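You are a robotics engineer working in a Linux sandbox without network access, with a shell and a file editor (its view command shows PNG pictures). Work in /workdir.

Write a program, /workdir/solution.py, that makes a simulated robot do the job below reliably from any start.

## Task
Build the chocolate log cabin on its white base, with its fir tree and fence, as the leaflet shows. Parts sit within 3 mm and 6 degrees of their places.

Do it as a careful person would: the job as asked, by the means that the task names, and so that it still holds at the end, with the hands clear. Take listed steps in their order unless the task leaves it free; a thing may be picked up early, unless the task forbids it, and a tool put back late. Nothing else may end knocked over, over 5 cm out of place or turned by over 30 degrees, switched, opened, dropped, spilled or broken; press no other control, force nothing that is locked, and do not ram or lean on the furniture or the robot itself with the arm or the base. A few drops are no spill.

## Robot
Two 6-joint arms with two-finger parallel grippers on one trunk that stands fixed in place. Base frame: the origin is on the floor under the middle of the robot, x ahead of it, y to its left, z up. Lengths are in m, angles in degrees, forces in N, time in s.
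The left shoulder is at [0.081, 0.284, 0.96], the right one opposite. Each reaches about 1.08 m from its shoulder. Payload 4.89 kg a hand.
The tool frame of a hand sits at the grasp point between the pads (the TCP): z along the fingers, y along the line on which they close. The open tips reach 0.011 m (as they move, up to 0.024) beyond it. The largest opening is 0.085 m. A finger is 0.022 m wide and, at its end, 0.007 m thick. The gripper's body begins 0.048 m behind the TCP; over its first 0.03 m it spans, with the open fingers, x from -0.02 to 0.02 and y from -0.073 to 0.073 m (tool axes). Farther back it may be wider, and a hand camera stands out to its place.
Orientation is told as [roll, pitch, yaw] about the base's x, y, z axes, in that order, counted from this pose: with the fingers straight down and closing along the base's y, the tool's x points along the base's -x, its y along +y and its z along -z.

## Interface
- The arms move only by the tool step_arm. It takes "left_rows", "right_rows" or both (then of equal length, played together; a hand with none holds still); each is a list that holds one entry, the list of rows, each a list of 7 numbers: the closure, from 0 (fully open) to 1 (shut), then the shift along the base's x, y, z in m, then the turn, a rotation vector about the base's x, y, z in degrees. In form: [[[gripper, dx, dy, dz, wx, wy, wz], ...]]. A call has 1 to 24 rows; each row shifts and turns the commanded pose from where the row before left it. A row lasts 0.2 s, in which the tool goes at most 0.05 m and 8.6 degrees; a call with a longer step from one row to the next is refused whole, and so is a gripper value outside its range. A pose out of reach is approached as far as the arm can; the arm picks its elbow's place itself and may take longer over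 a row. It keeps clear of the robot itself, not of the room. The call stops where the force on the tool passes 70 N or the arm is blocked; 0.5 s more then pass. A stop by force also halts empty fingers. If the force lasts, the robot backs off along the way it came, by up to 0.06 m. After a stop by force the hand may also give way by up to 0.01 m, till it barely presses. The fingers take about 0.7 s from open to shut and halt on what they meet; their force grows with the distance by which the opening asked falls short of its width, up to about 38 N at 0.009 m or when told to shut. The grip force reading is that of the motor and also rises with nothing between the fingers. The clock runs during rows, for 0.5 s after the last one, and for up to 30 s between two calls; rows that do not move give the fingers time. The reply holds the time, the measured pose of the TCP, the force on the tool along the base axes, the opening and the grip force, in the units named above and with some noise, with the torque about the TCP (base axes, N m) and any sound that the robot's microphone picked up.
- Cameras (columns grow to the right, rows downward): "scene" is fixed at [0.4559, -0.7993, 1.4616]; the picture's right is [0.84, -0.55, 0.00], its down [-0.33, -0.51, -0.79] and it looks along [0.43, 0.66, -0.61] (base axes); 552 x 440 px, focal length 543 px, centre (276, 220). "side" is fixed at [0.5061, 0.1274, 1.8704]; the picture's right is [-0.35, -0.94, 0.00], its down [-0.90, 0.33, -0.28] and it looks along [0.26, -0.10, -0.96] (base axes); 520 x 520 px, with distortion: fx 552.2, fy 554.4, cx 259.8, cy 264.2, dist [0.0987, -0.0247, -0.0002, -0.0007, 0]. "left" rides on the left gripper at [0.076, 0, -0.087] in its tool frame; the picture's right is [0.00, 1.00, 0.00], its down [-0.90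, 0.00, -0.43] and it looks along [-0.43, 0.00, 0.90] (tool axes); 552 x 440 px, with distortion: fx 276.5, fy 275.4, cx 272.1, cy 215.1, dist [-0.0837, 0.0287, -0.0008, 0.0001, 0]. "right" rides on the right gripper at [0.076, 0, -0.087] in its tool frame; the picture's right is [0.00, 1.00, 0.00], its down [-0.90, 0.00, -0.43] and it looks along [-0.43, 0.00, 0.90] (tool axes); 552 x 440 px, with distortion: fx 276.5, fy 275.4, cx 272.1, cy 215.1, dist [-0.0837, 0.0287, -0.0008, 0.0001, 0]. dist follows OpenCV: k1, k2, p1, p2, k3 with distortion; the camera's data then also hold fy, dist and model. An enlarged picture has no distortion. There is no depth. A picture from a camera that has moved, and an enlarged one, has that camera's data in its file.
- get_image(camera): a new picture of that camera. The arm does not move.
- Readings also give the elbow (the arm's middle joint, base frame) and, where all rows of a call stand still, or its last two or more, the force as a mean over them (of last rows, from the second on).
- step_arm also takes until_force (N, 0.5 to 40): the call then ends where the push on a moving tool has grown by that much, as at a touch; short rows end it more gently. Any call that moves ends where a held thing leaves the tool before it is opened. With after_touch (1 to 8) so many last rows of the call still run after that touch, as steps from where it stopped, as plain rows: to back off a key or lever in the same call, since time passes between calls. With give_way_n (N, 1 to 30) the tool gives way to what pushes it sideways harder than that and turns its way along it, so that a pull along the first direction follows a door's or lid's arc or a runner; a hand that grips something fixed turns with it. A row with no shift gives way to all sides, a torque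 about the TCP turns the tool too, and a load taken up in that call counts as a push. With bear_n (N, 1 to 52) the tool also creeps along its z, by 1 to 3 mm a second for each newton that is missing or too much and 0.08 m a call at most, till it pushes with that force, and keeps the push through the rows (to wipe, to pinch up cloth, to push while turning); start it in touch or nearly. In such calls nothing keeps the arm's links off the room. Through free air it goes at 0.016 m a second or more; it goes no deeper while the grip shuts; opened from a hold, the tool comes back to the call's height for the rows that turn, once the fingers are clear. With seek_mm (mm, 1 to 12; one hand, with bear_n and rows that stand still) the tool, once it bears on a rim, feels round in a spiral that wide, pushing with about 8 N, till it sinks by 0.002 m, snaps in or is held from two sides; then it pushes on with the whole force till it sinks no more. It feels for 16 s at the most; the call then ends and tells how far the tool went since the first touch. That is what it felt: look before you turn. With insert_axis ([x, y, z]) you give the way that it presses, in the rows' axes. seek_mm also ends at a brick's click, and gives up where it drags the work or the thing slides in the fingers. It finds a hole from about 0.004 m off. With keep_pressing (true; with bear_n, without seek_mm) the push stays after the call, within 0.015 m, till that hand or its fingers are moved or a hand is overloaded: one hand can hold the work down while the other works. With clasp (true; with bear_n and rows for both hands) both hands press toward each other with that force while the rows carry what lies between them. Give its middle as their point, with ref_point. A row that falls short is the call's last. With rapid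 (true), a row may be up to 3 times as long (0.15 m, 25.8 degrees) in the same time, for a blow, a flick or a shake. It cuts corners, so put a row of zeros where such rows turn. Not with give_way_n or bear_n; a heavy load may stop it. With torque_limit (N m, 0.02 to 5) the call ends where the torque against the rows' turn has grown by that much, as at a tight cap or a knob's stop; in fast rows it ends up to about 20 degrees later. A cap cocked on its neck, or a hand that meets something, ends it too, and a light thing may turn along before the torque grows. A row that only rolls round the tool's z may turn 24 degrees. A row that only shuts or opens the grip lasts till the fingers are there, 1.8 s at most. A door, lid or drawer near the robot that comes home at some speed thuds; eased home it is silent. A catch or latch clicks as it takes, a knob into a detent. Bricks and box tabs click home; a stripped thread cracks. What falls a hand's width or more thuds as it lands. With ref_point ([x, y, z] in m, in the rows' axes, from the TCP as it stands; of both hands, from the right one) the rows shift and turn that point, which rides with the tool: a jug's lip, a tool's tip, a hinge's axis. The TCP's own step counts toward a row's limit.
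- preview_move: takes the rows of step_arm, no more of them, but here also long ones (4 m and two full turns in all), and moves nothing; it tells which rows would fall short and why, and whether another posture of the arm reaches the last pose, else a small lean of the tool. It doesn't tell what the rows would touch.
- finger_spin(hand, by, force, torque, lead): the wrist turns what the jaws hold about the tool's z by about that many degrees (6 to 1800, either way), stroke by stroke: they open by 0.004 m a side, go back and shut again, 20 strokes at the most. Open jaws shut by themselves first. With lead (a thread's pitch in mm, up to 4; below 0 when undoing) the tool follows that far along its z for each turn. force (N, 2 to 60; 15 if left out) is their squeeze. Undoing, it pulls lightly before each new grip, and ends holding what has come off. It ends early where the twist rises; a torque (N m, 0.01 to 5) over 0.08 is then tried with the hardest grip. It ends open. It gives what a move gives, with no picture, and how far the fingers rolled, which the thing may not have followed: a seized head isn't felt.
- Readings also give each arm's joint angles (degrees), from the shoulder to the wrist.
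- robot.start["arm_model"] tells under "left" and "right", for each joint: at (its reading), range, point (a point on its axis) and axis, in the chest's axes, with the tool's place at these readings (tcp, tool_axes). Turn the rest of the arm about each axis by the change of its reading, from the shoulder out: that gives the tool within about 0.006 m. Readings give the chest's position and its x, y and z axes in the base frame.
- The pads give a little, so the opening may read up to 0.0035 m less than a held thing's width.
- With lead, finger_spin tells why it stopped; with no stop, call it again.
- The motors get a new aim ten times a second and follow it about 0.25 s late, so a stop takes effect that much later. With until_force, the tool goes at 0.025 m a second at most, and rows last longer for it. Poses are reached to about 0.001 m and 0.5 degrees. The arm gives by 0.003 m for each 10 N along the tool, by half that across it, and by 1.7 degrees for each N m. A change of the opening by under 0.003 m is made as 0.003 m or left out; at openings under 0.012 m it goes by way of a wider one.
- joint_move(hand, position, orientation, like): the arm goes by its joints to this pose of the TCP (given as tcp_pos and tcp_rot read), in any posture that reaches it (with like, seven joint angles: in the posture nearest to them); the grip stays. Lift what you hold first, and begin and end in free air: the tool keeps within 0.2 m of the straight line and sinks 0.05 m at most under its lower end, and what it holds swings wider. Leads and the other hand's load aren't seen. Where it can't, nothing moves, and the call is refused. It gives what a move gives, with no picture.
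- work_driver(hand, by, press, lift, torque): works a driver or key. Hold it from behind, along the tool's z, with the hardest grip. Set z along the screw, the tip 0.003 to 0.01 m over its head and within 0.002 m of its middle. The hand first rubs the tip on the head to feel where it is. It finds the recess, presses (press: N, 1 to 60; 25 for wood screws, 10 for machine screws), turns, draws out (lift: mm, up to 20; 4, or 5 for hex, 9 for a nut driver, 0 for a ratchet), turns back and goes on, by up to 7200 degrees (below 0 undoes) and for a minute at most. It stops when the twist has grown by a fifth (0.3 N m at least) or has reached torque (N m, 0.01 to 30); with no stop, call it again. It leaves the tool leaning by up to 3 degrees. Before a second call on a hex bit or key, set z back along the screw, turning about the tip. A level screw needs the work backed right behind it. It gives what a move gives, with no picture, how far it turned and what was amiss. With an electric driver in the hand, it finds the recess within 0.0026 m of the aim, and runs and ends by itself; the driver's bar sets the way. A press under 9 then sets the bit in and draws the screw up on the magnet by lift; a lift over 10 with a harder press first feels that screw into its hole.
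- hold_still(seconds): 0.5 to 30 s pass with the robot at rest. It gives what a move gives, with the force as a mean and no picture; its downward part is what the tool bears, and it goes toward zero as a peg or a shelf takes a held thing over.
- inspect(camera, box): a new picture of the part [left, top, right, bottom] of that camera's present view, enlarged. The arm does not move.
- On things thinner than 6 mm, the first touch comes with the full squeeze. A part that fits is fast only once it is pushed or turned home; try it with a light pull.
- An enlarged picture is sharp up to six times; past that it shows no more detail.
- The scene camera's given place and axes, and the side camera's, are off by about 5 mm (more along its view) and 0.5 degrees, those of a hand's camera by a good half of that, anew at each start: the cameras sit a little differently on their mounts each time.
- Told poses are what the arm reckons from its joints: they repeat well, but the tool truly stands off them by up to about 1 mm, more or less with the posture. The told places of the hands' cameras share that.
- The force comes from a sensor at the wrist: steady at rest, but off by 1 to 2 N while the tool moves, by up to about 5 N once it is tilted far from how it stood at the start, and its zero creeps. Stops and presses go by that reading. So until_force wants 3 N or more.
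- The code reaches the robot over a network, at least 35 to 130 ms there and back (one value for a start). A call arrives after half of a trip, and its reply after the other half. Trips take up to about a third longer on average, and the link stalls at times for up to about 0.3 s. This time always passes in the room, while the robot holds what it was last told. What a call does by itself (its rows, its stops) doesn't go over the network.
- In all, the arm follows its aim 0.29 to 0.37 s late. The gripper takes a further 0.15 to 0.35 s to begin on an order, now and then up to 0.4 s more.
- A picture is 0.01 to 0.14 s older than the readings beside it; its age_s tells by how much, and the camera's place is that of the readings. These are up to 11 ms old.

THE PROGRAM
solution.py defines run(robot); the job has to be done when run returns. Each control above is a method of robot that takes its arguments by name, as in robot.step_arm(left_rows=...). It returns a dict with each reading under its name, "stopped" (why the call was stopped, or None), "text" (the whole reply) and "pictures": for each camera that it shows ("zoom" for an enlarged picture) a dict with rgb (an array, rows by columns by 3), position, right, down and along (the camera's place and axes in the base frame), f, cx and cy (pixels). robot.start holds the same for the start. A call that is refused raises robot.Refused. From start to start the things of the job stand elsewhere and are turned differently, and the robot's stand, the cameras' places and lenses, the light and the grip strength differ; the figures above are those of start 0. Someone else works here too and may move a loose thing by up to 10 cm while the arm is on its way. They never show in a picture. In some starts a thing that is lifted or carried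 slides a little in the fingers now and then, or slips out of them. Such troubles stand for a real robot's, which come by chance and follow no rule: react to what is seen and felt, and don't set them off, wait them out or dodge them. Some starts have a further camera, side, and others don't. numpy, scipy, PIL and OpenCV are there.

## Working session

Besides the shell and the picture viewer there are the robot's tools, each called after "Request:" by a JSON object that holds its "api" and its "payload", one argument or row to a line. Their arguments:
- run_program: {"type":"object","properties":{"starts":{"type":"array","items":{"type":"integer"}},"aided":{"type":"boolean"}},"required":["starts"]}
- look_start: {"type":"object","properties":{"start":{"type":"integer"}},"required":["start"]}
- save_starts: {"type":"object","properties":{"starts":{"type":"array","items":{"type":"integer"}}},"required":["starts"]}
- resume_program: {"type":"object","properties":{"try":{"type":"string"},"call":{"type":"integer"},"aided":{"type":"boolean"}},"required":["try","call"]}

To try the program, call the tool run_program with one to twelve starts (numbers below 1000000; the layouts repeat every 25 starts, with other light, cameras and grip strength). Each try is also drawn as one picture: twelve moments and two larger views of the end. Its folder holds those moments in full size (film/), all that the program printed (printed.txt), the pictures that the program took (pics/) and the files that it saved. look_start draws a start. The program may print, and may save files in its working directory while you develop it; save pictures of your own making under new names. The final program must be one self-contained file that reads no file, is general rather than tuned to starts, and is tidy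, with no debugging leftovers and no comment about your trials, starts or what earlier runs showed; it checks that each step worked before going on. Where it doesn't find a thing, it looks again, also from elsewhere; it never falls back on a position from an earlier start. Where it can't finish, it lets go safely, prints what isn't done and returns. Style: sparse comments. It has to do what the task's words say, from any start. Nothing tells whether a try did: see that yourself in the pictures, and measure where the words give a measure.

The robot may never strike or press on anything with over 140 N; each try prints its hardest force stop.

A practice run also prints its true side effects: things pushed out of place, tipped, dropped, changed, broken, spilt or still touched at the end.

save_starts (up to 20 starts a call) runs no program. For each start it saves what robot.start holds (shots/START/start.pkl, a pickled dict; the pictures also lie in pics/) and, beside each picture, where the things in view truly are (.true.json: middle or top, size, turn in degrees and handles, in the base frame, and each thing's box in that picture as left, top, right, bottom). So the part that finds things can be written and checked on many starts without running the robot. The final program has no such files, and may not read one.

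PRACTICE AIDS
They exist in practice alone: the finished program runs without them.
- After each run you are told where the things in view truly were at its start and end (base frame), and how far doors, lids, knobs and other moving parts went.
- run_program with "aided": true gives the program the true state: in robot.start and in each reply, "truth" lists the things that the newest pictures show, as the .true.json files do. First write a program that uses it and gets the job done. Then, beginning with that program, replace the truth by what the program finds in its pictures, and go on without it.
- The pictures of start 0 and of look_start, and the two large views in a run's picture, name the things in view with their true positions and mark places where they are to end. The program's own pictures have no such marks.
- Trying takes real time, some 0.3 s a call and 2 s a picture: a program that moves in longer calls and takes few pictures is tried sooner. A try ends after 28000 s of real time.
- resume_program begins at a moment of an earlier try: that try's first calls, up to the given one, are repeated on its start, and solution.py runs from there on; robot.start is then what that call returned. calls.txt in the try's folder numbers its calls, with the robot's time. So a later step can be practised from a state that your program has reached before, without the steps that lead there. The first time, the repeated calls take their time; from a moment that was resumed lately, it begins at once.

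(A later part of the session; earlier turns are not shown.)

View /workdir/tmp/a.png

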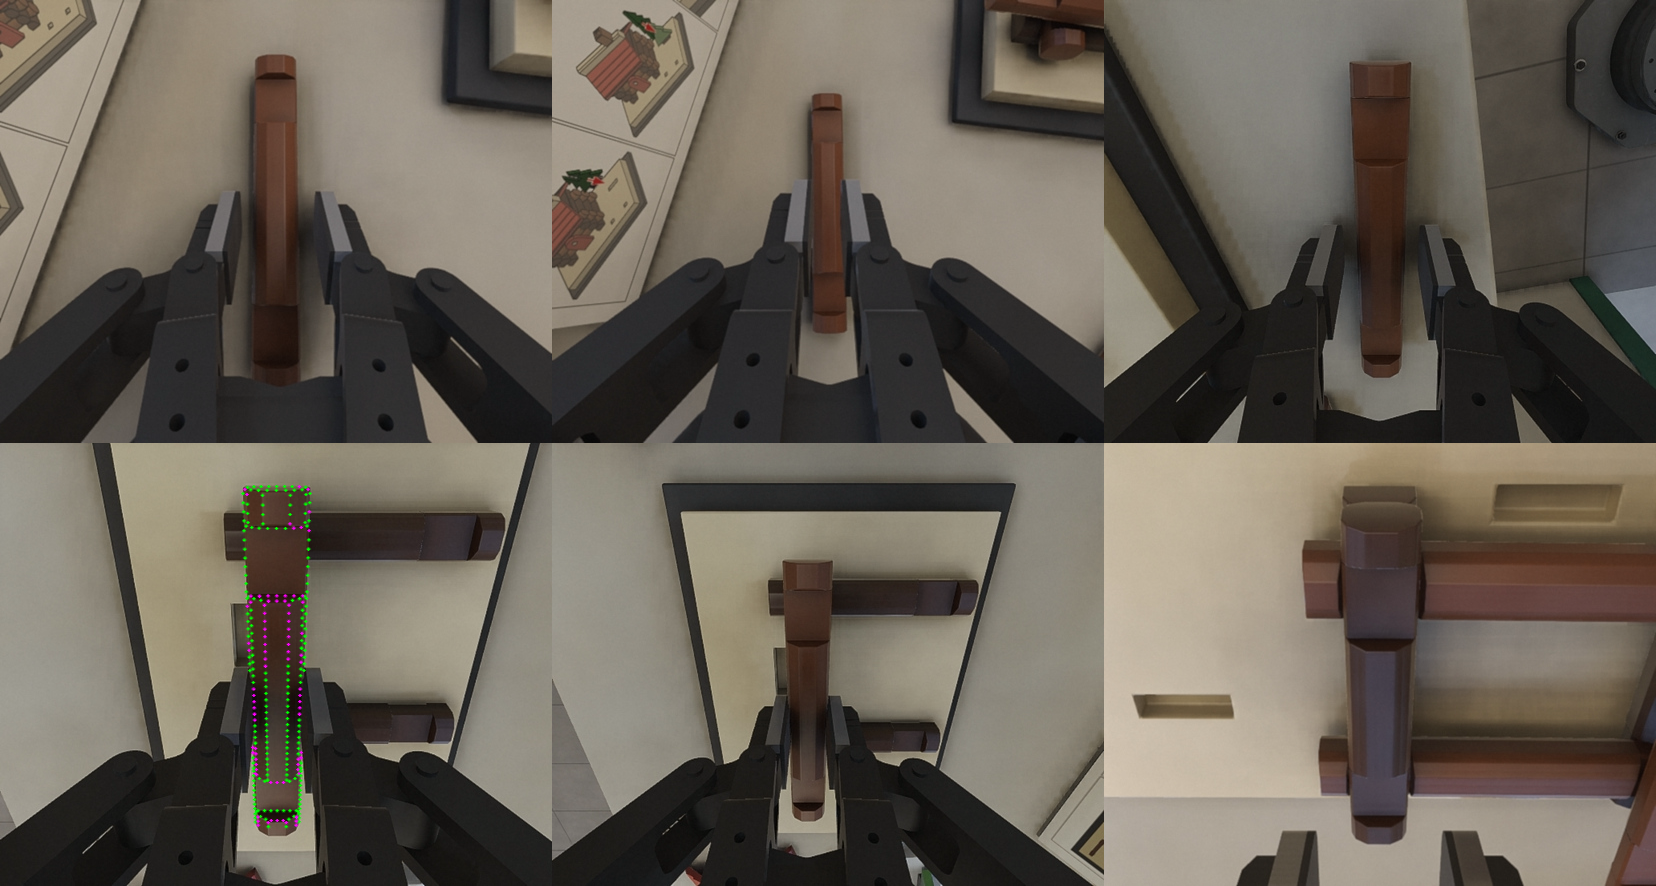

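```bash
cd /workdir && wc -l src/*.py dev/*.py && cat src/a_geom.py src/b_parts.py
```

```text
  188 src/a_geom.py
  140 src/b_parts.py
  230 src/c_vision.py
  226 src/d_arm.py
  170 src/e_scene.py
  240 src/f_plan.py
  200 src/g_build.py
   36 dev/hooks.py
   48 dev/mini.py
   19 dev/survey_test.py
    2 dev/trace.py
  100 dev/util.py
 1599 total
"""Builds the chocolate log cabin with its fir tree and fence."""
import collections
import dataclasses
import functools
import itertools

import cv2
import numpy as np
from scipy import ndimage
from scipy.optimize import least_squares
from scipy.spatial import ConvexHull
from scipy.spatial.transform import Rotation

MM = 1e-3
DEG = np.pi / 180
HANDS = ("left", "right")
UP = np.array([0.0, 0.0, 1.0])
UNITS = np.repeat([MM, DEG], 3)
TABLE = 0.74


# ---------------------------------------------------------------- poses (4 x 4)

def shift(x=0.0, y=0.0, z=0.0):
    T = np.eye(4)
    T[:3, 3] = x, y, z
    return T


def turn(axis, degrees):
    i, j = {"x": (1, 2), "y": (2, 0), "z": (0, 1)}[axis]
    c, s = np.cos(degrees * DEG), np.sin(degrees * DEG)
    T = np.eye(4)
    T[i, i], T[i, j], T[j, i], T[j, j] = c, -s, s, c
    return T


def frame(R, p):
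    T = np.eye(4)
    T[:3, :3], T[:3, 3] = R, p
    return T


def inv(T):
    return frame(T[:3, :3].T, -T[:3, :3].T @ T[:3, 3])


def apply(T, points):
    return np.asarray(points) @ T[:3, :3].T + T[:3, 3]


def motion(v):
    return frame(Rotation.from_rotvec(v[3:]).as_matrix(), v[:3])


def twist(T):
    return np.r_[T[:3, 3], Rotation.from_matrix(T[:3, :3]).as_rotvec()]


def gap(A, B):
    """Distance and angle (degrees) between two poses."""
    v = twist(inv(A) @ B)
    return np.linalg.norm(v[:3]), np.linalg.norm(v[3:]) / DEG


def raised(T, height):
    return shift(z=height) @ T


def swivel(T, point, degrees):
    """The pose turned about the vertical through a point."""
    return shift(*point) @ turn("z", degrees) @ shift(*-point) @ T


def heading(v):
    return np.arctan2(v[1], v[0]) / DEG


def lean(T):
    return np.arccos(np.clip(abs(T[2, 2]), 0, 1)) / DEG


def wrap(degrees, period=360):
    return (degrees + period / 2) % period - period / 2


def unit(v):
    return v / np.maximum(np.linalg.norm(v, axis=-1, keepdims=True), 1e-12)


DOWN = turn("y", 180)


# ---------------------------------------------------------------- shapes

class Shape:
    """A union of convex solids (given in mm) with sample points along its edges."""

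    def __init__(self, solids, marks=(), step=2.5):
        self.solids = [np.array(s, float) * MM for s in solids]
        self.corners = np.vstack(self.solids)
        self.low, self.high = self.corners.min(0), self.corners.max(0)
        self.middle = (self.low + self.high) / 2
        self.radius = np.linalg.norm(self.corners - self.middle, axis=1).max()
        hulls = [ConvexHull(s) for s in self.solids]
        faces = [np.unique(h.equations.round(7), axis=0) for h in hulls]
        most = max(len(f) for f in faces)
        self.planes = np.array([np.resize(f, (most, 4)) for f in faces], np.float32)
        edges = []
        for h in hulls:
            for i, around in enumerate(h.neighbors):
                for k, j in enumerate(around):
                    if i < j and h.equations[i, :3] @ h.equations[j, :3] < 0.97:
                        edges.append(h.points[np.delete(h.simplices[i], k)])
        points, along = self.sample(edges, step * MM)
        keep = self.creased(points, along)
        self.points, self.along = points[keep], along[keep]
        if len(marks):
            points, along = self.sample(np.array(marks) * MM, step * MM)
            self.points, self.along = np.vstack([self.points, points]), np.vstack([self.along, along])
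        self.outline = np.vstack([self.corners, self.points])

    @staticmethod
    def sample(edges, step):
        points, along = [], []
        for a, b in edges:
            length = np.linalg.norm(b - a)
            if length > 2 * MM:
                n = max(1, round(length / step))
                points += [a + (b - a) * (k + 0.5) / n for k in range(n)]
                along += [(b - a) / length] * n
        return np.array(points), np.array(along)

    def creased(self, points, along):
        """False where an edge is only a seam between two solids."""
        u = unit(np.cross(along, [0.31, 0.57, 0.76]))
        v = np.cross(along, u)
        inside = np.mean([self.distance(points + 0.2 * MM * (np.cos(a) * u + np.sin(a) * v)) < 1e-6
                          for a in np.arange(0, 360, 10) * DEG], axis=0)
        return (abs(inside - 0.5) > 0.04) & (inside < 0.9)

    def distance(self, points):
        """A lower bound of the distance to the shape, negative inside."""
        d = self.planes[..., :3] @ np.asarray(points, np.float32).T + self.planes[..., 3:]
        return d.max(1).min(0)

    def nearest(self, points, limit):
        near = ((points > self.low - limit) & (points < self.high + limit)).all(1)
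        return min(limit, self.distance(points[near]).min()) if near.any() else limit

    def hides(self, eye, points, grow=-0.05 * MM):
        normals, offsets = self.planes[..., :3], self.planes[..., 3:] - np.float32(grow)
        here = normals @ points.T.astype(np.float32) + offsets
        there = normals @ eye[:, None].astype(np.float32) + offsets
        t = here / np.where(here == there, np.float32(1e-12), here - there)
        enter = np.where(here > 0, np.where(there > 0, 2, t), 0).max(1)
        leave = np.where(there > 0, t, 1).min(1)
        return (enter < leave).any(0)


def box(x, y, z):
    return list(itertools.product(x, y, z))


def span(middle, width):
    return middle - width / 2, middle + width / 2


def plate(outline, thickness):
    return [(x, y, z) for x, z in outline for y in span(0, thickness)]


def bar(section, ends):
    return [(x, y, z) for y, z in section for x in ends]


def mirrored(half):
    return list(half) + [(-a, b) for a, b in half]


def loop(points):
    return list(zip(points, points[1:] + points[:1]))


def rim(x, y, z):
    return loop([(x[0], y[0], z), (x[1], y[0], z), (x[1], y[1], z), (x[0], y[1], z)])


# ---------------------------------------------------------------- the kit (mm)

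SLAB, SILL, COURSE, SOCKET, RACK_TOP, RACK_FLOOR = 25.0, 29.7, 9.0, 13.5, 18.0, 6.0
CABIN, HALF_LONG, HALF_SHORT, PEG = (-32.0, 16.0), 45.0, 32.0, 36.0
LOG_SIDE = [(8.9, 3.1), (7.6, 6.4), (3.5, 8.9)]


def at(x=0.0, y=0.0, z=0.0, yaw=0.0):
    return shift(x * MM, y * MM, z * MM) @ turn("z", yaw)


def notched(notch, section):
    end = notch + 19.3
    stretches = (-end, -notch - 10), (10 - notch, notch - 10), (notch + 10, end)
    return ([bar(section, ends) for ends in stretches]
            + [box(span(x, 20), span(0, 17.8), span(0, 9)) for x in (-notch, notch)])


def log_solids(notch):
    return notched(notch, mirrored(LOG_SIDE + [(y, -z) for y, z in LOG_SIDE]))


def gable_solids():
    beam = notched(HALF_SHORT, mirrored([(8.9, 4.5)] + [(y, -z) for y, z in LOG_SIDE]))
    return beam + [plate(mirrored([(46.1, 4.5), (46.1, 8.9), (0, 37)]), 11.85)]


def roof_solids():
    ends = span(0, 132)
    slopes = [bar([(y, 0), (y, 5.9), (0, 41.7), (0, 35.5)], ends) for y in (-57.9, 57.9)]
    ridge = bar(mirrored([(8, 36), (8, 50.7), (5.2, 53.5)]), ends)
    peg = box(span(PEG, 11), span(0, 11), (52, 62.6)) + box(span(PEG, 8.1), span(0, 8.1), [64.6])
    return slopes + [ridge, peg]


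def tenon(half, foot):
    return [(half - 1.2, foot), (half, foot + 1.2)]


def fence_solids():
    post = mirrored(tenon(4.9, 0) + [(4.9, 37.4)])
    return ([plate([(x + middle, z) for x, z in post], 7.85) for middle in (-24, 24)]
            + [box(span(0, 71.4), span(0, 5.7), z) for z in ((13.8, 20.3), (26.7, 33.3))])


def tree_solids(slot_on_top):
    tiers = [[(4.5, 0), (30, 0), (15, 22), (4.5, 22)], [(4.5, 22), (24, 22), (10, 42), (4.5, 42)],
             [(4.5, 42), (17, 42), (5.8, 62), (4.5, 59 if slot_on_top else 62)]]
    outlines = [[(side * x, z) for x, z in tier] for tier in tiers for side in (-1, 1)]
    if slot_on_top:
        outlines += [mirrored([(4.5, 0), (4.5, 31)]), mirrored(tenon(15, -SOCKET) + [(15, 0)])]
    else:
        outlines += [mirrored([(4.5, 31), (4.5, 62)]), mirrored([(5.8, 62), (0, 76)])]
    return [plate(outline, 7.85) for outline in outlines]


def base_shape():
    solids = [box(span(0, 259.7), span(0, 179.6), (0, 8.4)), box(span(0, 232), span(0, 152), (1, SLAB))]
    for x in (-HALF_LONG, HALF_LONG):
        T = at(CABIN[0] + x, CABIN[1], SILL, 90)
        solids += [apply(T, np.array(s) * MM) / MM for s in log_solids(HALF_SHORT)]
    sockets = (-32, -31, 31.4), (76, 34, 31.4), (42, -52, 11.4), (90, -52, 11.4)
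    return Shape(solids, [e for x, y, n in sockets for e in rim(span(x, n), span(y, 9.4), SLAB)])


def rack_shape():
    slots = (0, 0, 33), (95, 0, 61), (10, 51.2, 33), (105, 51.2, 63)
    marks = [e for x, y, n in slots for e in rim(span(x, n), span(y, 10.2), RACK_TOP)]
    return Shape([box((-32.4, 155), (-19, 70), (0, RACK_TOP))], marks)


class Kind(Shape):
    """A kind of part. `grips` are the frames whose y it can be pinched along, each with its width there;
    `entry` is the height over its seat at which it meets its neighbours."""

    def __init__(self, name, solids, grips, entry, turns=2, reversible=False, white_ridge=0, **options):
        super().__init__(solids, **options)
        self.name, self.grips, self.entry = name, grips, entry * MM
        self.symmetries = [turn("x", over) @ turn("z", 360 * k / turns)
                           for over in (0, 180)[:1 + reversible] for k in range(turns)]
        cloud = np.array(box(*np.linspace(self.low, self.high, 30).T))
        cloud = cloud[self.distance(cloud) < 0.01 * MM]
        self.centre = cloud.mean(0)
        dark = cloud[(self.distance(cloud) < -MM) & (abs(cloud[:, 1]) >= white_ridge * MM)]
        dark = np.random.default_rng(0).permutation(dark)[:60]
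        self.dark_points = dark[np.argsort(np.linalg.norm(dark - self.centre, axis=1))]

    def rests(self):
        """The distinct ways to lie steadily on the level z = 0, the upright one first."""
        rests = []
        for plane in sorted(ConvexHull(self.corners).equations, key=lambda plane: plane[2]):
            if any(T[2, :3] @ S[:3, :3] @ plane[:3] < -0.999 for T in rests for S in self.symmetries):
                continue
            T = frame(Rotation.align_vectors([-UP], [plane[:3]])[0].as_matrix(), -plane[3] * UP)
            corners, centre = apply(T, self.corners), apply(T, self.centre)
            foot = ConvexHull(corners[corners[:, 2] < 0.05 * MM, :2])
            if -(foot.equations @ [*centre[:2], 1]).max() > 0.1 * centre[2]:
                rests.append(T)
        return rests

    def miss(self, T, place):
        """Distance and angle from a place, whichever way round the part is."""
        return min((gap(T @ shift(*self.middle), place @ S @ shift(*self.middle)) for S in self.symmetries),
                   key=lambda miss: miss[1])


ACROSS, ENDWISE, UPRIGHT = np.eye(4), turn("z", 90), turn("x", 90)
LOG_GRIPS = [(turn("x", roll), 18.8 if roll % 90 else 17.8) for roll in (0, 21.5, 58.6, 90, -58.6, -21.5)]

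BASE, RACK = base_shape(), rack_shape()
LEAFLET = Shape([plate([(0, 0), (0, 3), (154, 269), (190, 0)], 424)], step=8)
LONG_LOG = Kind("long log", log_solids(HALF_LONG), LOG_GRIPS, 9, reversible=True)
SHORT_LOG = Kind("short log", log_solids(HALF_SHORT), LOG_GRIPS, 9, reversible=True)
GABLE = Kind("gable", gable_solids(), [(ACROSS, 17.8), (ACROSS, 11.85)], 9)
DOOR = Kind("door", [plate(mirrored(tenon(15, 0) + [(15, 43.3), (11.9, 50.8), (4.8, 54.9)]), 7.85)],
            [(ENDWISE, 30), (ACROSS, 7.85)], SOCKET, step=1.5)
ROOF = Kind("roof", roof_solids(), [(ACROSS, 16)], 5, turns=1, white_ridge=14)
CHIMNEY = Kind("chimney", [box(span(0, 21), span(0, 21), span(0, 26))], [(ACROSS, 21), (ENDWISE, 21)], 11.5,
               turns=4, reversible=True, marks=[e for z in (-13, 13) for e in rim(span(0, 14), span(0, 14), z)], step=1.5)
LOWER_TREE = Kind("lower tree half", tree_solids(True), [(ACROSS, 7.85)], SOCKET, step=2)
UPPER_TREE = Kind("upper tree half", tree_solids(False), [(ACROSS, 7.85)], 62, step=2)
FENCE = Kind("fence", fence_solids(), [(ACROSS, 5.7)], SOCKET, step=2)
IN_RACK = {DOOR: at(0, 0, RACK_FLOOR), FENCE: at(95, 0, RACK_FLOOR),
           LOWER_TREE: at(10, 51.2, RACK_FLOOR + SOCKET), UPPER_TREE: at(105, 51.2, RACK_FLOOR)}


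def leaflet_steps():
    """Each part in the leaflet's order, with its pose on the base."""
    steps = []
    for course, kind in enumerate([LONG_LOG, SHORT_LOG] * 2 + [LONG_LOG, GABLE], 1):
        for side in (-1, 1):
            place = at(0, side * HALF_SHORT) if kind is LONG_LOG else at(side * HALF_LONG, yaw=90)
            steps.append((kind, at(*CABIN, SILL + course * COURSE) @ place))
    roof = at(*CABIN, SILL + 6 * COURSE + 1.5)
    return steps + [(DOOR, at(-32, -31, SLAB - SOCKET)), (ROOF, roof), (CHIMNEY, roof @ at(PEG, 0, 66.5)),
                    (LOWER_TREE, at(76, 34, SLAB)), (UPPER_TREE, at(76, 34, SLAB, 90)),
                    (FENCE, at(66, -52, SLAB - SOCKET))]
```

```bash
cd /workdir && cat src/c_vision.py src/d_arm.py
```

```text
# ---------------------------------------------------------------- pictures

class View:
    """A picture without distortion and the pose of the camera that took it."""

    def __init__(self, picture, mount=np.eye(4), blockers=()):
        self.rgb = np.asarray(picture["rgb"], np.uint8)
        self.smooth = cv2.GaussianBlur(self.rgb.astype(np.float32), (0, 0), 0.8)
        self.told = camera_pose(picture)
        self.pose = self.told @ mount
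        self.focal = np.array([picture["f"], picture.get("fy", picture["f"])])
        self.centre = np.array([picture["cx"], picture["cy"]]) - 0.5
        self.size = np.array(self.rgb.shape[1::-1])
        self.blockers = list(blockers)

    @property
    def eye(self):
        return self.pose[:3, 3]

    def project(self, points):
        q = apply(inv(self.pose), points)
        return q[..., :2] / np.maximum(q[..., 2:], 1e-3) * self.focal + self.centre

    def on_level(self, pixels, z):
        xy = (np.asarray(pixels, float) - self.centre) / self.focal
        rays = np.concatenate([xy, np.ones_like(xy[..., :1])], -1) @ self.pose[:3, :3].T
        return self.eye + rays * (z - self.eye[2]) / np.minimum(rays[..., 2:], -1e-3)

    def shows(self, points, others=(), margin=3):
        pixels = self.project(points)
        seen = ((pixels > margin) & (pixels < self.size - 1 - margin)).all(1)
        for grow, things in ((0.8 * MM, self.blockers), (-0.3 * MM, others)):
            for shape, T in things:
                if seen.any():
                    back = inv(T)
                    seen[seen] = ~shape.hides(apply(back, self.eye), apply(back, points[seen]), grow)
        return seen

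    def colours(self, pixels):
        flat = pixels.reshape(len(pixels), -1, 2).astype(np.float32)
        found = cv2.remap(self.smooth, flat[..., 0], flat[..., 1], cv2.INTER_LINEAR,
                          borderMode=cv2.BORDER_REPLICATE)
        return found.reshape(*pixels.shape[:-1], 3)

    def silhouette(self, shape, T):
        mask = np.zeros(self.rgb.shape[:2], np.uint8)
        for solid in shape.solids:
            pixels = np.clip(self.project(apply(T, solid)), -4000, 4000)
            cv2.fillConvexPoly(mask, cv2.convexHull((pixels * 8).round().astype(np.int32)), 1, shift=3)
        return mask

    def scale(self, point):
        return self.focal[0] / max(apply(inv(self.pose), point)[2], 0.05)

    def free(self, others=()):
        """The pixels that neither the hand nor one of the other things covers."""
        covered = np.zeros(self.rgb.shape[:2], np.uint8)
        for shape, T in [*self.blockers, *others]:
            covered |= self.silhouette(shape, T)
        return cv2.dilate(covered, np.ones((7, 7))) == 0

    def darkness(self):
        """From 0 for the table's own colour to 1 for chocolate of any colour."""
        small = cv2.medianBlur(cv2.resize(self.rgb, None, fx=0.25, fy=0.25, interpolation=cv2.INTER_AREA), 5)
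        n = int(0.1 * self.scale(self.on_level(self.size / 2, TABLE)) / 4) | 1
        ground = cv2.morphologyEx(small, cv2.MORPH_CLOSE, np.ones((n, n)))
        ratio = (self.smooth + 1) / (cv2.resize(ground, tuple(self.size)) + np.float32(1))
        least, most = ratio.min(2), ratio.max(2)
        return np.clip((0.62 - least + 0.5 * (1 - least / most)) / 0.25, 0, 1)


def camera_pose(picture):
    axes = np.column_stack([picture[k] for k in ("right", "down", "along")])
    return frame(Rotation.from_matrix(axes).as_matrix(), picture["position"])


class Edges:
    """The steps of colour found in a view across the visible edges of a shape."""

    def __init__(self, view, shape, T, reach, others=()):
        self.view = view
        seen = ~shape.hides(apply(inv(T), view.eye), shape.points)
        seen[seen] = view.shows(apply(T, shape.points[seen]), others)
        points, along = shape.points[seen], shape.along[seen]
        pixels = view.project(apply(T, points))
        scale = view.focal[0] / apply(inv(view.pose) @ T, points)[:, 2]
        tangent = view.project(apply(T, points + MM * along)) - pixels
        keep = np.linalg.norm(tangent, axis=1) > 0.2 * MM * scale
        self.points, self.pixels, self.scale = points[keep], pixels[keep], scale[keep]
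        self.count = len(self.points)
        if not self.count:
            return
        tangent = unit(tangent[keep])
        self.normal = tangent[:, ::-1] * [1, -1]
        n = int(np.clip(reach * np.median(self.scale), 3, 70)) + 2
        offsets = np.arange(-n, n + 1)
        line = self.pixels[:, None] + offsets[:, None] * self.normal[:, None]
        profile = np.mean([view.colours(line + k * tangent[:, None]) for k in (-1.5, 0, 1.5)], axis=0)
        slope = np.linalg.norm(profile[:, 2:] - profile[:, :-2], axis=2)
        before, peak, after = slope[:, :-2], slope[:, 1:-1], slope[:, 2:]
        wide = cv2.blur(slope, (9, 1))[:, 1:-1]
        strength = np.where((peak > before) & (peak >= after), np.maximum(peak - 0.7 * wide - 1.0, 0), 0)
        place = offsets[2:-2] + 0.5 * (after - before) / np.maximum(2 * peak - before - after, 1e-3)
        best = np.argsort(-strength, axis=1)[:, :5]
        self.place = np.take_along_axis(place, best, 1)
        strength = np.take_along_axis(strength, best, 1)
        self.strength = strength / (strength + 8)

    def match(self, T, blur):
        """Per sample: the way to its edge in pixels, the trust in that, and the tolerance used."""
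        moved = ((self.view.project(apply(T, self.points)) - self.pixels) * self.normal).sum(1)
        miss = self.place - moved[:, None]
        sigma = np.maximum(blur * self.scale, 0.7)
        like = self.strength * np.exp(-0.5 * np.minimum((miss / sigma[:, None]) ** 2, 60))
        share = like ** 2 / ((like ** 2).sum(1, keepdims=True) + 1e-12)
        return (share * miss).sum(1), like.max(1), sigma

    def jacobian(self, T):
        to_camera = inv(self.view.pose) @ T
        q = apply(to_camera, self.points)
        n = self.normal * self.view.focal / q[:, 2:]
        g = np.column_stack([n, -(n * q[:, :2]).sum(1) / q[:, 2]]) @ to_camera[:3, :3]
        return np.hstack([g, np.cross(self.points, g)])


class Fit:
    """The pose near a guess at which the edges of a shape lie on those of the views.

    `slack` holds the expected errors of the guess (3 in mm, 3 in degrees), in level axes or those of `about`.
    """

    def __init__(self, views, shape, guess, slack, reach=4 * MM, others=(), start=None, about=None):
        seen_from = inv(shift(*guess[:3, 3]) if about is None else about) @ guess
        R, p = seen_from[:3, :3], seen_from[:3, 3]
        root = np.block([[R, np.cross(p, R.T).T], [0 * R, R]]) / (np.array(slack) * UNITS)[:, None]
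        prior = root.T @ root
        self.pose = guess if start is None else start
        self.score, self.count, self.info = 0.0, 0, prior
        while True:
            found = [e for e in (Edges(v, shape, self.pose, reach, others) for v in views) if e.count]
            if not found:
                return
            for blur in reach * np.array([0.5, 0.5, 0.35, 0.25, 0.18]):
                info, pull = prior.copy(), -prior @ twist(inv(guess) @ self.pose)
                for edges in found:
                    miss, trust, sigma = edges.match(self.pose, blur)
                    J = edges.jacobian(self.pose)
                    weighted = J.T * (0.3 * trust / sigma ** 2)
                    info += weighted @ J
                    pull += weighted @ miss
                self.pose = self.pose @ motion(np.linalg.solve(info, pull))
            if reach < 0.7 * MM:
                break
            reach /= 2
        trust = np.concatenate([e.match(self.pose, 0.25 * MM)[1] for e in found])
        self.score, self.count, self.info = trust.mean(), len(trust), info




class Darkness:
    """A grid over the table that tells how dark each spot looks in the views."""

    def __init__(self, views, area, table, known=(), cell=3 * MM):
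        self.low, self.cell = np.r_[area[0], table], cell
        self.size = tuple(np.ceil(np.subtract(area[1], area[0]) / cell).astype(int))
        self.sources = [(v, np.dstack([v.darkness, np.ones_like(v.darkness)]) * v.free(known)[..., None]) for v in views]
        self.layers = {}

    def layer(self, k):
        if k not in self.layers:
            total = np.zeros((*self.size, 2), np.float32)
            for view, source in self.sources:
                P = (inv(view.pose) @ shift(*self.low + [0, 0, k * self.cell]))[:3]
                K = np.vstack([np.column_stack([np.diag(view.focal), view.centre]), UP])
                H = K @ np.column_stack([P[:, 1] * self.cell, P[:, 0] * self.cell, P[:, 3]])
                total += cv2.warpPerspective(source, H, total.shape[1::-1], flags=cv2.WARP_INVERSE_MAP | 1)
            self.layers[k] = total[..., 0] / np.maximum(total[..., 1], 0.5)
        return self.layers[k]

    def blobs(self, z):
        """Numbers the dark patches at a height, each with its surroundings; 0 is bare."""
        dark = ndimage.binary_opening(self.layer(round((z - self.low[2]) / self.cell)) > 0.55, np.ones((2, 2)))
        away, nearest = ndimage.distance_transform_edt(~dark, return_indices=True)
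        return np.where(away * self.cell < 0.012, ndimage.label(dark)[0][tuple(nearest)], 0)

    def mean(self, points, cells):
        """The mean darkness of the points, shifted over the table to each of the cells."""
        levels = np.round((points[:, 2] - self.low[2]) / self.cell).astype(int)
        steps = np.round(points / self.cell).astype(int) @ [self.size[1], 1, 0]
        return np.mean([self.layer(k).take(cells + step, mode="clip") for k, step in zip(levels, steps)], axis=0)

    def matches(self, dark, light, regions, step, count=1):
        """For each region, the shifts and turns on the table that best put `dark` and `light` points on such spots."""
        cells = np.flatnonzero(regions)
        yaws = np.arange(0, 360, step)
        turns = [turn("z", yaw) @ shift(*-dark[0, :2]) for yaw in yaws]
        inside = np.array([self.mean(apply(T, dark), cells) for T in turns])
        scores = inside - 0.6 * np.array([self.mean(apply(T, light), cells) for T in turns])
        for region in range(1, regions.max() + 1):
            here = np.flatnonzero(regions.flat[cells] == region)
            left = scores[:, here]
            for _ in range(count):
                n, k = np.unravel_index(left.argmax(), left.shape)
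                if inside[n, here[k]] > 0.6 and left[n, k] > 0.3:
                    yield shift(*self.low[:2] + np.multiply(divmod(cells[here[k]], self.size[1]), self.cell)) @ turns[n]
                left[abs(wrap(yaws - yaws[n])) < 40] = -1


def surroundings(corners):
    """Points on the ground just around something."""
    ways = np.array([turn("z", yaw)[:3, 0] for yaw in range(10, 360, 20)])
    points = corners[(ways @ corners.T).argmax(1)] + 7 * MM * ways
    points[:, 2] = corners[:, 2].min()
    return np.vstack([share * points + (1 - share) * np.roll(points, 1, axis=0) for share in (0.25, 0.75)])


def contrast(views, shape, T, others=()):
    """How much darker the views are inside the shape's outline than around it."""
    inner, outer = [[0.0]], [[0.0]]
    for view in views:
        inside = view.silhouette(shape, T)
        if inside.any():
            away = cv2.distanceTransform(1 - inside, cv2.DIST_L2, 3) / view.scale(T[:3, 3])
            inner.append(view.darkness[(inside > 0) & view.free()])
            outer.append(view.darkness[(abs(away - 4 * MM) < 2 * MM) & view.free(others)])
    return np.concatenate(inner).mean() - np.concatenate(outer).mean()


# ---------------------------------------------------------------- the arms

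FULL_OPENING = 85.4
STRETCH, SIDESTEP, WRIST, TOOL, LINK_RADIUS = 0.816, 0.134, 0.1, 0.242, 0.06
PARKED_ARM = Shape([box((-150, 60), (-90, 90), (-30, 400))], step=25)


def tip_reach(opening):
    """How far the finger tips reach beyond the TCP at an opening (mm)."""
    return np.sqrt(57 ** 2 - (opening / 2 - 5.7) ** 2) - 33


@functools.cache
def gripper_shape(opening):
    a, t = opening / 2, tip_reach(opening)
    knuckle = [(53, -62 - 0.25 * opening), (66 + 0.06 * opening, -67 - 0.25 * opening)]
    finger = [
        box((-11, 11), (a, a + 7), (t - 38, t)),
        box((-8, 8), (a + 6, a + 13.5), (t - 42, t - 6)),
        bar([(a + 1, t - 38), (a + 13, t - 38), (a + 31, t - 44), (a + 34, t - 58), (a + 1, t - 58)], (-14, 14)),
        bar([(a + 34, t - 49), (a + 20, t - 56)] + knuckle, (-14, 14)),
        bar([(0.8 * a + 2, t - 54), (0.8 * a + 16, t - 54), (7, -84), (21, -84)], (-20, 20)),
    ]
    body = [
        bar(mirrored([(22, -49), (42, -80), (42, -100)]), (-20, 20)),
        bar(mirrored(knuckle + [(40, -100)]), (-14, 14)),
        [(43 * np.cos(k * 45 * DEG), 43 * np.sin(k * 45 * DEG), z) for k in range(8) for z in (-98, -190)],
        box((-57, -30), (-22, 22), (-120, -79)),
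    ]
    camera = plate([(60, -92), (90, -77), (101, -101), (71, -115), (36, -127), (36, -115)], 44)
    solids = finger + [np.array(s) * [1, -1, 1] for s in finger] + body
    return Shape(solids + [camera], step=4), Shape(solids, step=50)


def pad_shape(opening):
    """The finger pads as their own camera sees them."""
    a, t = opening / 2, tip_reach(opening) - 0.3
    corner = [(5.5 + 5.5 * np.cos(k), t - 5.5 + 5.5 * np.sin(k)) for k in np.linspace(0, np.pi / 2, 9)]
    outline = mirrored([(11, t - 37)] + corner)
    solids = [[(x, side * y, z) for x, z in outline for y in (a, a + 6.45)] for side in (-1, 1)]
    x, z = corner[3]
    return Shape(solids, [((x, side * a, z), (x, side * (a + 6.45), z)) for side in (-1, 1)], step=1)


class Kinematics:
    """A posture is: azimuth, reach and height of the forearm's end, wrist pitch, wrist swing, spin."""

    def __init__(self, shoulder, side):
        self.shoulder, self.side = np.array(shoulder), side
        self.home = shift(*self.shoulder + [0.46, 0, 0.09]) @ DOWN
        self.keep_out = Thing(PARKED_ARM, shift(*self.home[:3, 3] * [1, -1, 1]))

    def posture(self, T):
        (xx, xy, xz), (yx, yy, yz), (zx, zy, zz) = np.moveaxis(T[..., :3, :3], (-1, -2), (0, 1))
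        x, y, z = np.moveaxis(T[..., :3, 3] - TOOL * T[..., :3, 2] - self.shoulder, -1, 0)
        azimuth = np.arctan2(y, x) - np.arcsin(self.side * SIDESTEP / np.maximum(np.hypot(x, y), SIDESTEP))
        c, s = np.cos(azimuth), np.sin(azimuth)
        pitch, swing = np.arctan2(c * zx + s * zy, -zz), np.arcsin(np.clip(c * zy - s * zx, -1, 1))
        level, steep = np.cos(pitch), np.sin(pitch)
        spin = np.arctan2(level * (c * yx + s * yy) + steep * yz, -level * (c * xx + s * xy) - steep * xz)
        return np.array([azimuth, c * x + s * y - WRIST * level, z - WRIST * steep, pitch, swing, spin])

    def spare_reach(self, T):
        """How much further the arm could stretch at these poses; negative where it can't take them."""
        _, out, up, pitch, swing, spin = self.posture(T)
        fine = (out > 0.28) & (abs(pitch) < 95 * DEG) & (abs(swing) < 66 * DEG)
        spare = np.minimum(STRETCH - np.hypot(out, up), (172 - abs(spin) / DEG) * 2 * MM)
        return np.where(fine, spare, -1)

    def joints(self, q):
        """The TCP's pose, and points along the forearm and the wrist."""
        plane = shift(*self.shoulder) @ turn("z", q[0] / DEG)
        first = np.array([q[1], 0, q[2]])
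        second = first + [0, self.side * SIDESTEP, 0]
        wrist = shift(*second) @ turn("y", -q[3] / DEG) @ shift(WRIST)
        tool = wrist @ turn("x", q[4] / DEG) @ DOWN @ turn("z", q[5] / DEG) @ shift(z=TOOL)
        links = [np.linspace(first / 2, first, 9), np.linspace(first, second, 4), np.linspace(second, wrist[:3, 3], 3)]
        return plane @ tool, apply(plane, np.vstack(links))

    def between(self, A, B):
        """Poses on the way by the joints from A to B, about a row apart."""
        q, r = self.posture(A), self.posture(B)
        poses = [self.joints(p)[0] for p in np.linspace(q, r, 9)]
        rows = 8 * np.max([np.divide(gap(*pair), (0.043, 7.6)) for pair in itertools.pairwise(poses)])
        return [self.joints(p)[0] for p in np.linspace(q, r, int(rows) + 2)[1:]]

    def drawn_in(self, T):
        """The pose, drawn toward the shoulder as far as the reach demands."""
        inward = unit((self.shoulder - T[:3, 3]) * [1, 1, 0])
        for _ in range(60):
            if np.hypot(*self.posture(T)[1:3]) < STRETCH - 2 * MM:
                break
            T = shift(*inward * 2 * MM) @ T
        return T

    def column(self, T, height):
        """Poses from T up to a height above it, as straight as the reach allows."""
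        steps = np.linspace(0, height, int(np.ceil(height / 0.03)) + 1)[1:]
        return [T] + [self.drawn_in(raised(T, step)) for step in steps]


def row(A, B):
    return np.r_[B[:3, 3] - A[:3, 3], twist(B @ inv(A))[3:] / DEG]


class Arm(Kinematics):
    def __init__(self, robot, name):
        start = robot.start
        shoulder = np.add(start["chest position"], start["arm_model"][name]["point"][0])
        super().__init__(shoulder, 1 if name == "right" else -1)
        self.robot, self.name = robot, name
        self.read(start)
        self.aim, self.closure = self.pose, 0.0
        self.mount, self.mount_readings = np.eye(4), []
        self.lens = start["pictures"][name]
        self.note_mount(self.lens)
        self.load = None

    def read(self, reply):
        R = Rotation.from_euler("xyz", reply[self.name + "_tcp_rot"], degrees=True).as_matrix()
        self.pose = frame(R, reply[self.name + "_tcp_pos"]) @ DOWN
        self.opening = reply[self.name + "_gripper_width"] / MM
        self.force = np.array(reply[self.name + "_ft_force"])
        self.grip_force = reply[self.name + "_grasp_force"]

    def note_mount(self, picture):
        self.mount_readings.append(twist(inv(self.pose) @ camera_pose(picture)))
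        self.told_mount = motion(np.mean(self.mount_readings, axis=0))

    @property
    def camera(self):
        return self.told_mount @ self.mount

    def facing(self, T, distance):
        """The pose, fingers down in the axes of T, in which the camera sees T's origin clear of the fingers."""
        return T @ DOWN @ shift(*-apply(self.camera, distance * unit(np.array([0, -0.22, 1]))))

    def step(self, rows, **options):
        rows = [[self.closure, *map(float, numbers)] for numbers in rows]
        reply = self.robot.step_arm(**{self.name + "_rows": [rows]}, **options)
        self.read(reply)
        return reply["stopped"]

    def open_to(self, opening):
        self.closure = float(np.clip(1 - opening / FULL_OPENING, 0, 1))
        for _ in range(3):
            before = self.opening
            self.step(np.zeros((2, 6)))
            if abs(self.opening - opening) < 1.5 or abs(self.opening - before) < 0.3:
                break

    def follow(self, poses, pace=0.045, **options):
        """Moves through the poses by at most `pace` a row; False if that ended early."""
        path = [self.aim]
        for T in poses:
            origin, v = path[-1], twist(inv(path[-1]) @ T)
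            n = int(max(np.linalg.norm(v[:3]) / pace, np.linalg.norm(v[3:]) / min(8 * DEG, 6 * pace))) + 1
            path += [origin @ motion(v * k / n) for k in range(1, n + 1)]
        for first in range(0, len(path) - 1, 24):
            part = path[first:first + 25]
            stopped = self.step([row(A, B) for A, B in itertools.pairwise(part)], **options)
            far, angle = gap(part[-1], self.pose)
            if stopped or far > 4 * MM or angle > 2.5:
                self.aim = self.pose
                return False
            self.aim = part[-1]
            if not options:
                self.aim = self.aim @ motion(0.25 * twist(inv(self.aim) @ self.pose))
        return True

    def settle(self, T):
        """Goes to a pose and corrects for the friction in the joints."""
        self.follow([T], pace=0.01)
        for _ in range(4):
            far, angle = gap(T, self.pose)
            if far < 0.2 * MM and angle < 0.15 or far > 5 * MM:
                break
            self.step([0.8 * row(self.pose, T)])
        self.aim = self.pose

    def picture(self, points):
        """An enlarged view of the points from where the hand is."""
        q = apply(inv(self.pose @ self.camera), points)
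        pixels = q[:, :2] / np.maximum(q[:, 2:], 0.02) * self.lens["f"] + [self.lens["cx"], self.lens["cy"]]
        size = np.array(self.lens["rgb"].shape[1::-1])
        low, high = np.clip(pixels.min(0), 0, size), np.clip(pixels.max(0), 0, size)
        half = size / 2 * np.clip(((high - low) / size).max(), 0.2, 1)
        middle = np.clip((low + high) / 2, half, size - half)
        window = [int(round(v)) for v in (*(middle - half), *(middle + half))]
        picture = self.robot.inspect(camera=self.name, box=window)["pictures"]["zoom"]
        self.note_mount(picture)
        self.pose = camera_pose(picture) @ inv(self.told_mount)
        return View(picture, self.mount, [(gripper_shape(round(self.opening))[1], self.pose)])

    def calibrate(self, base_views, base, finger_views):
        """Finds how the camera truly sits on the hand. Returns the base's pose, or None if the views disagree."""
        def sighting(view, fit, doubt):
            spread = np.linalg.inv(fit.info) + np.diag((doubt * UNITS) ** 2)
            return inv(view.pose) @ fit.pose, np.linalg.cholesky(np.linalg.inv(spread)).T

        fits = [(v, Fit([v], BASE, base, (8, 8, 8, 1, 1, 3), 10 * MM)) for v in base_views]
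        trace("base scores", np.array([f.score for _, f in fits]))
        sightings = [(v.told, None, *sighting(v, fit, np.repeat([0.3, 0.05], 3))) for v, fit in fits if fit.score > 0.4]
        count = len(sightings)
        if count < 4:
            return None
        for view, tool, opening in finger_views:
            fit = Fit([view], pad_shape(opening), tool, (3, 3, 3, 0.4, 0.4, 0.4), 6 * MM)
            trace("finger score", fit.score)
            if fit.score > 0.35:
                sightings.append((view.told, tool, *sighting(view, fit, np.repeat([0.25, 0.4], 3))))

        def misses(x):
            mount, moved = motion(x[:6] * UNITS), base @ motion(x[6:] * UNITS)
            level = np.r_[x[:6] / np.repeat([3, 0.4], 3), moved[2, :2] / (0.03 * DEG), (moved[2, 3] - TABLE) / MM]
            return np.concatenate([weight @ twist(inv(moved if T is None else T) @ told @ mount @ seen)
                                   for told, T, seen, weight in sightings] + [level])

        result = least_squares(misses, np.zeros(12), loss="soft_l1", f_scale=2)
        trace("calibration", self.name, result.x, "\n", result.fun[:-9].reshape(-1, 6))
        if abs(result.fun[:6 * count]).max() > 7:
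            return None
        self.mount = motion(result.x[:6] * UNITS)
        return base @ motion(result.x[6:] * UNITS)
```

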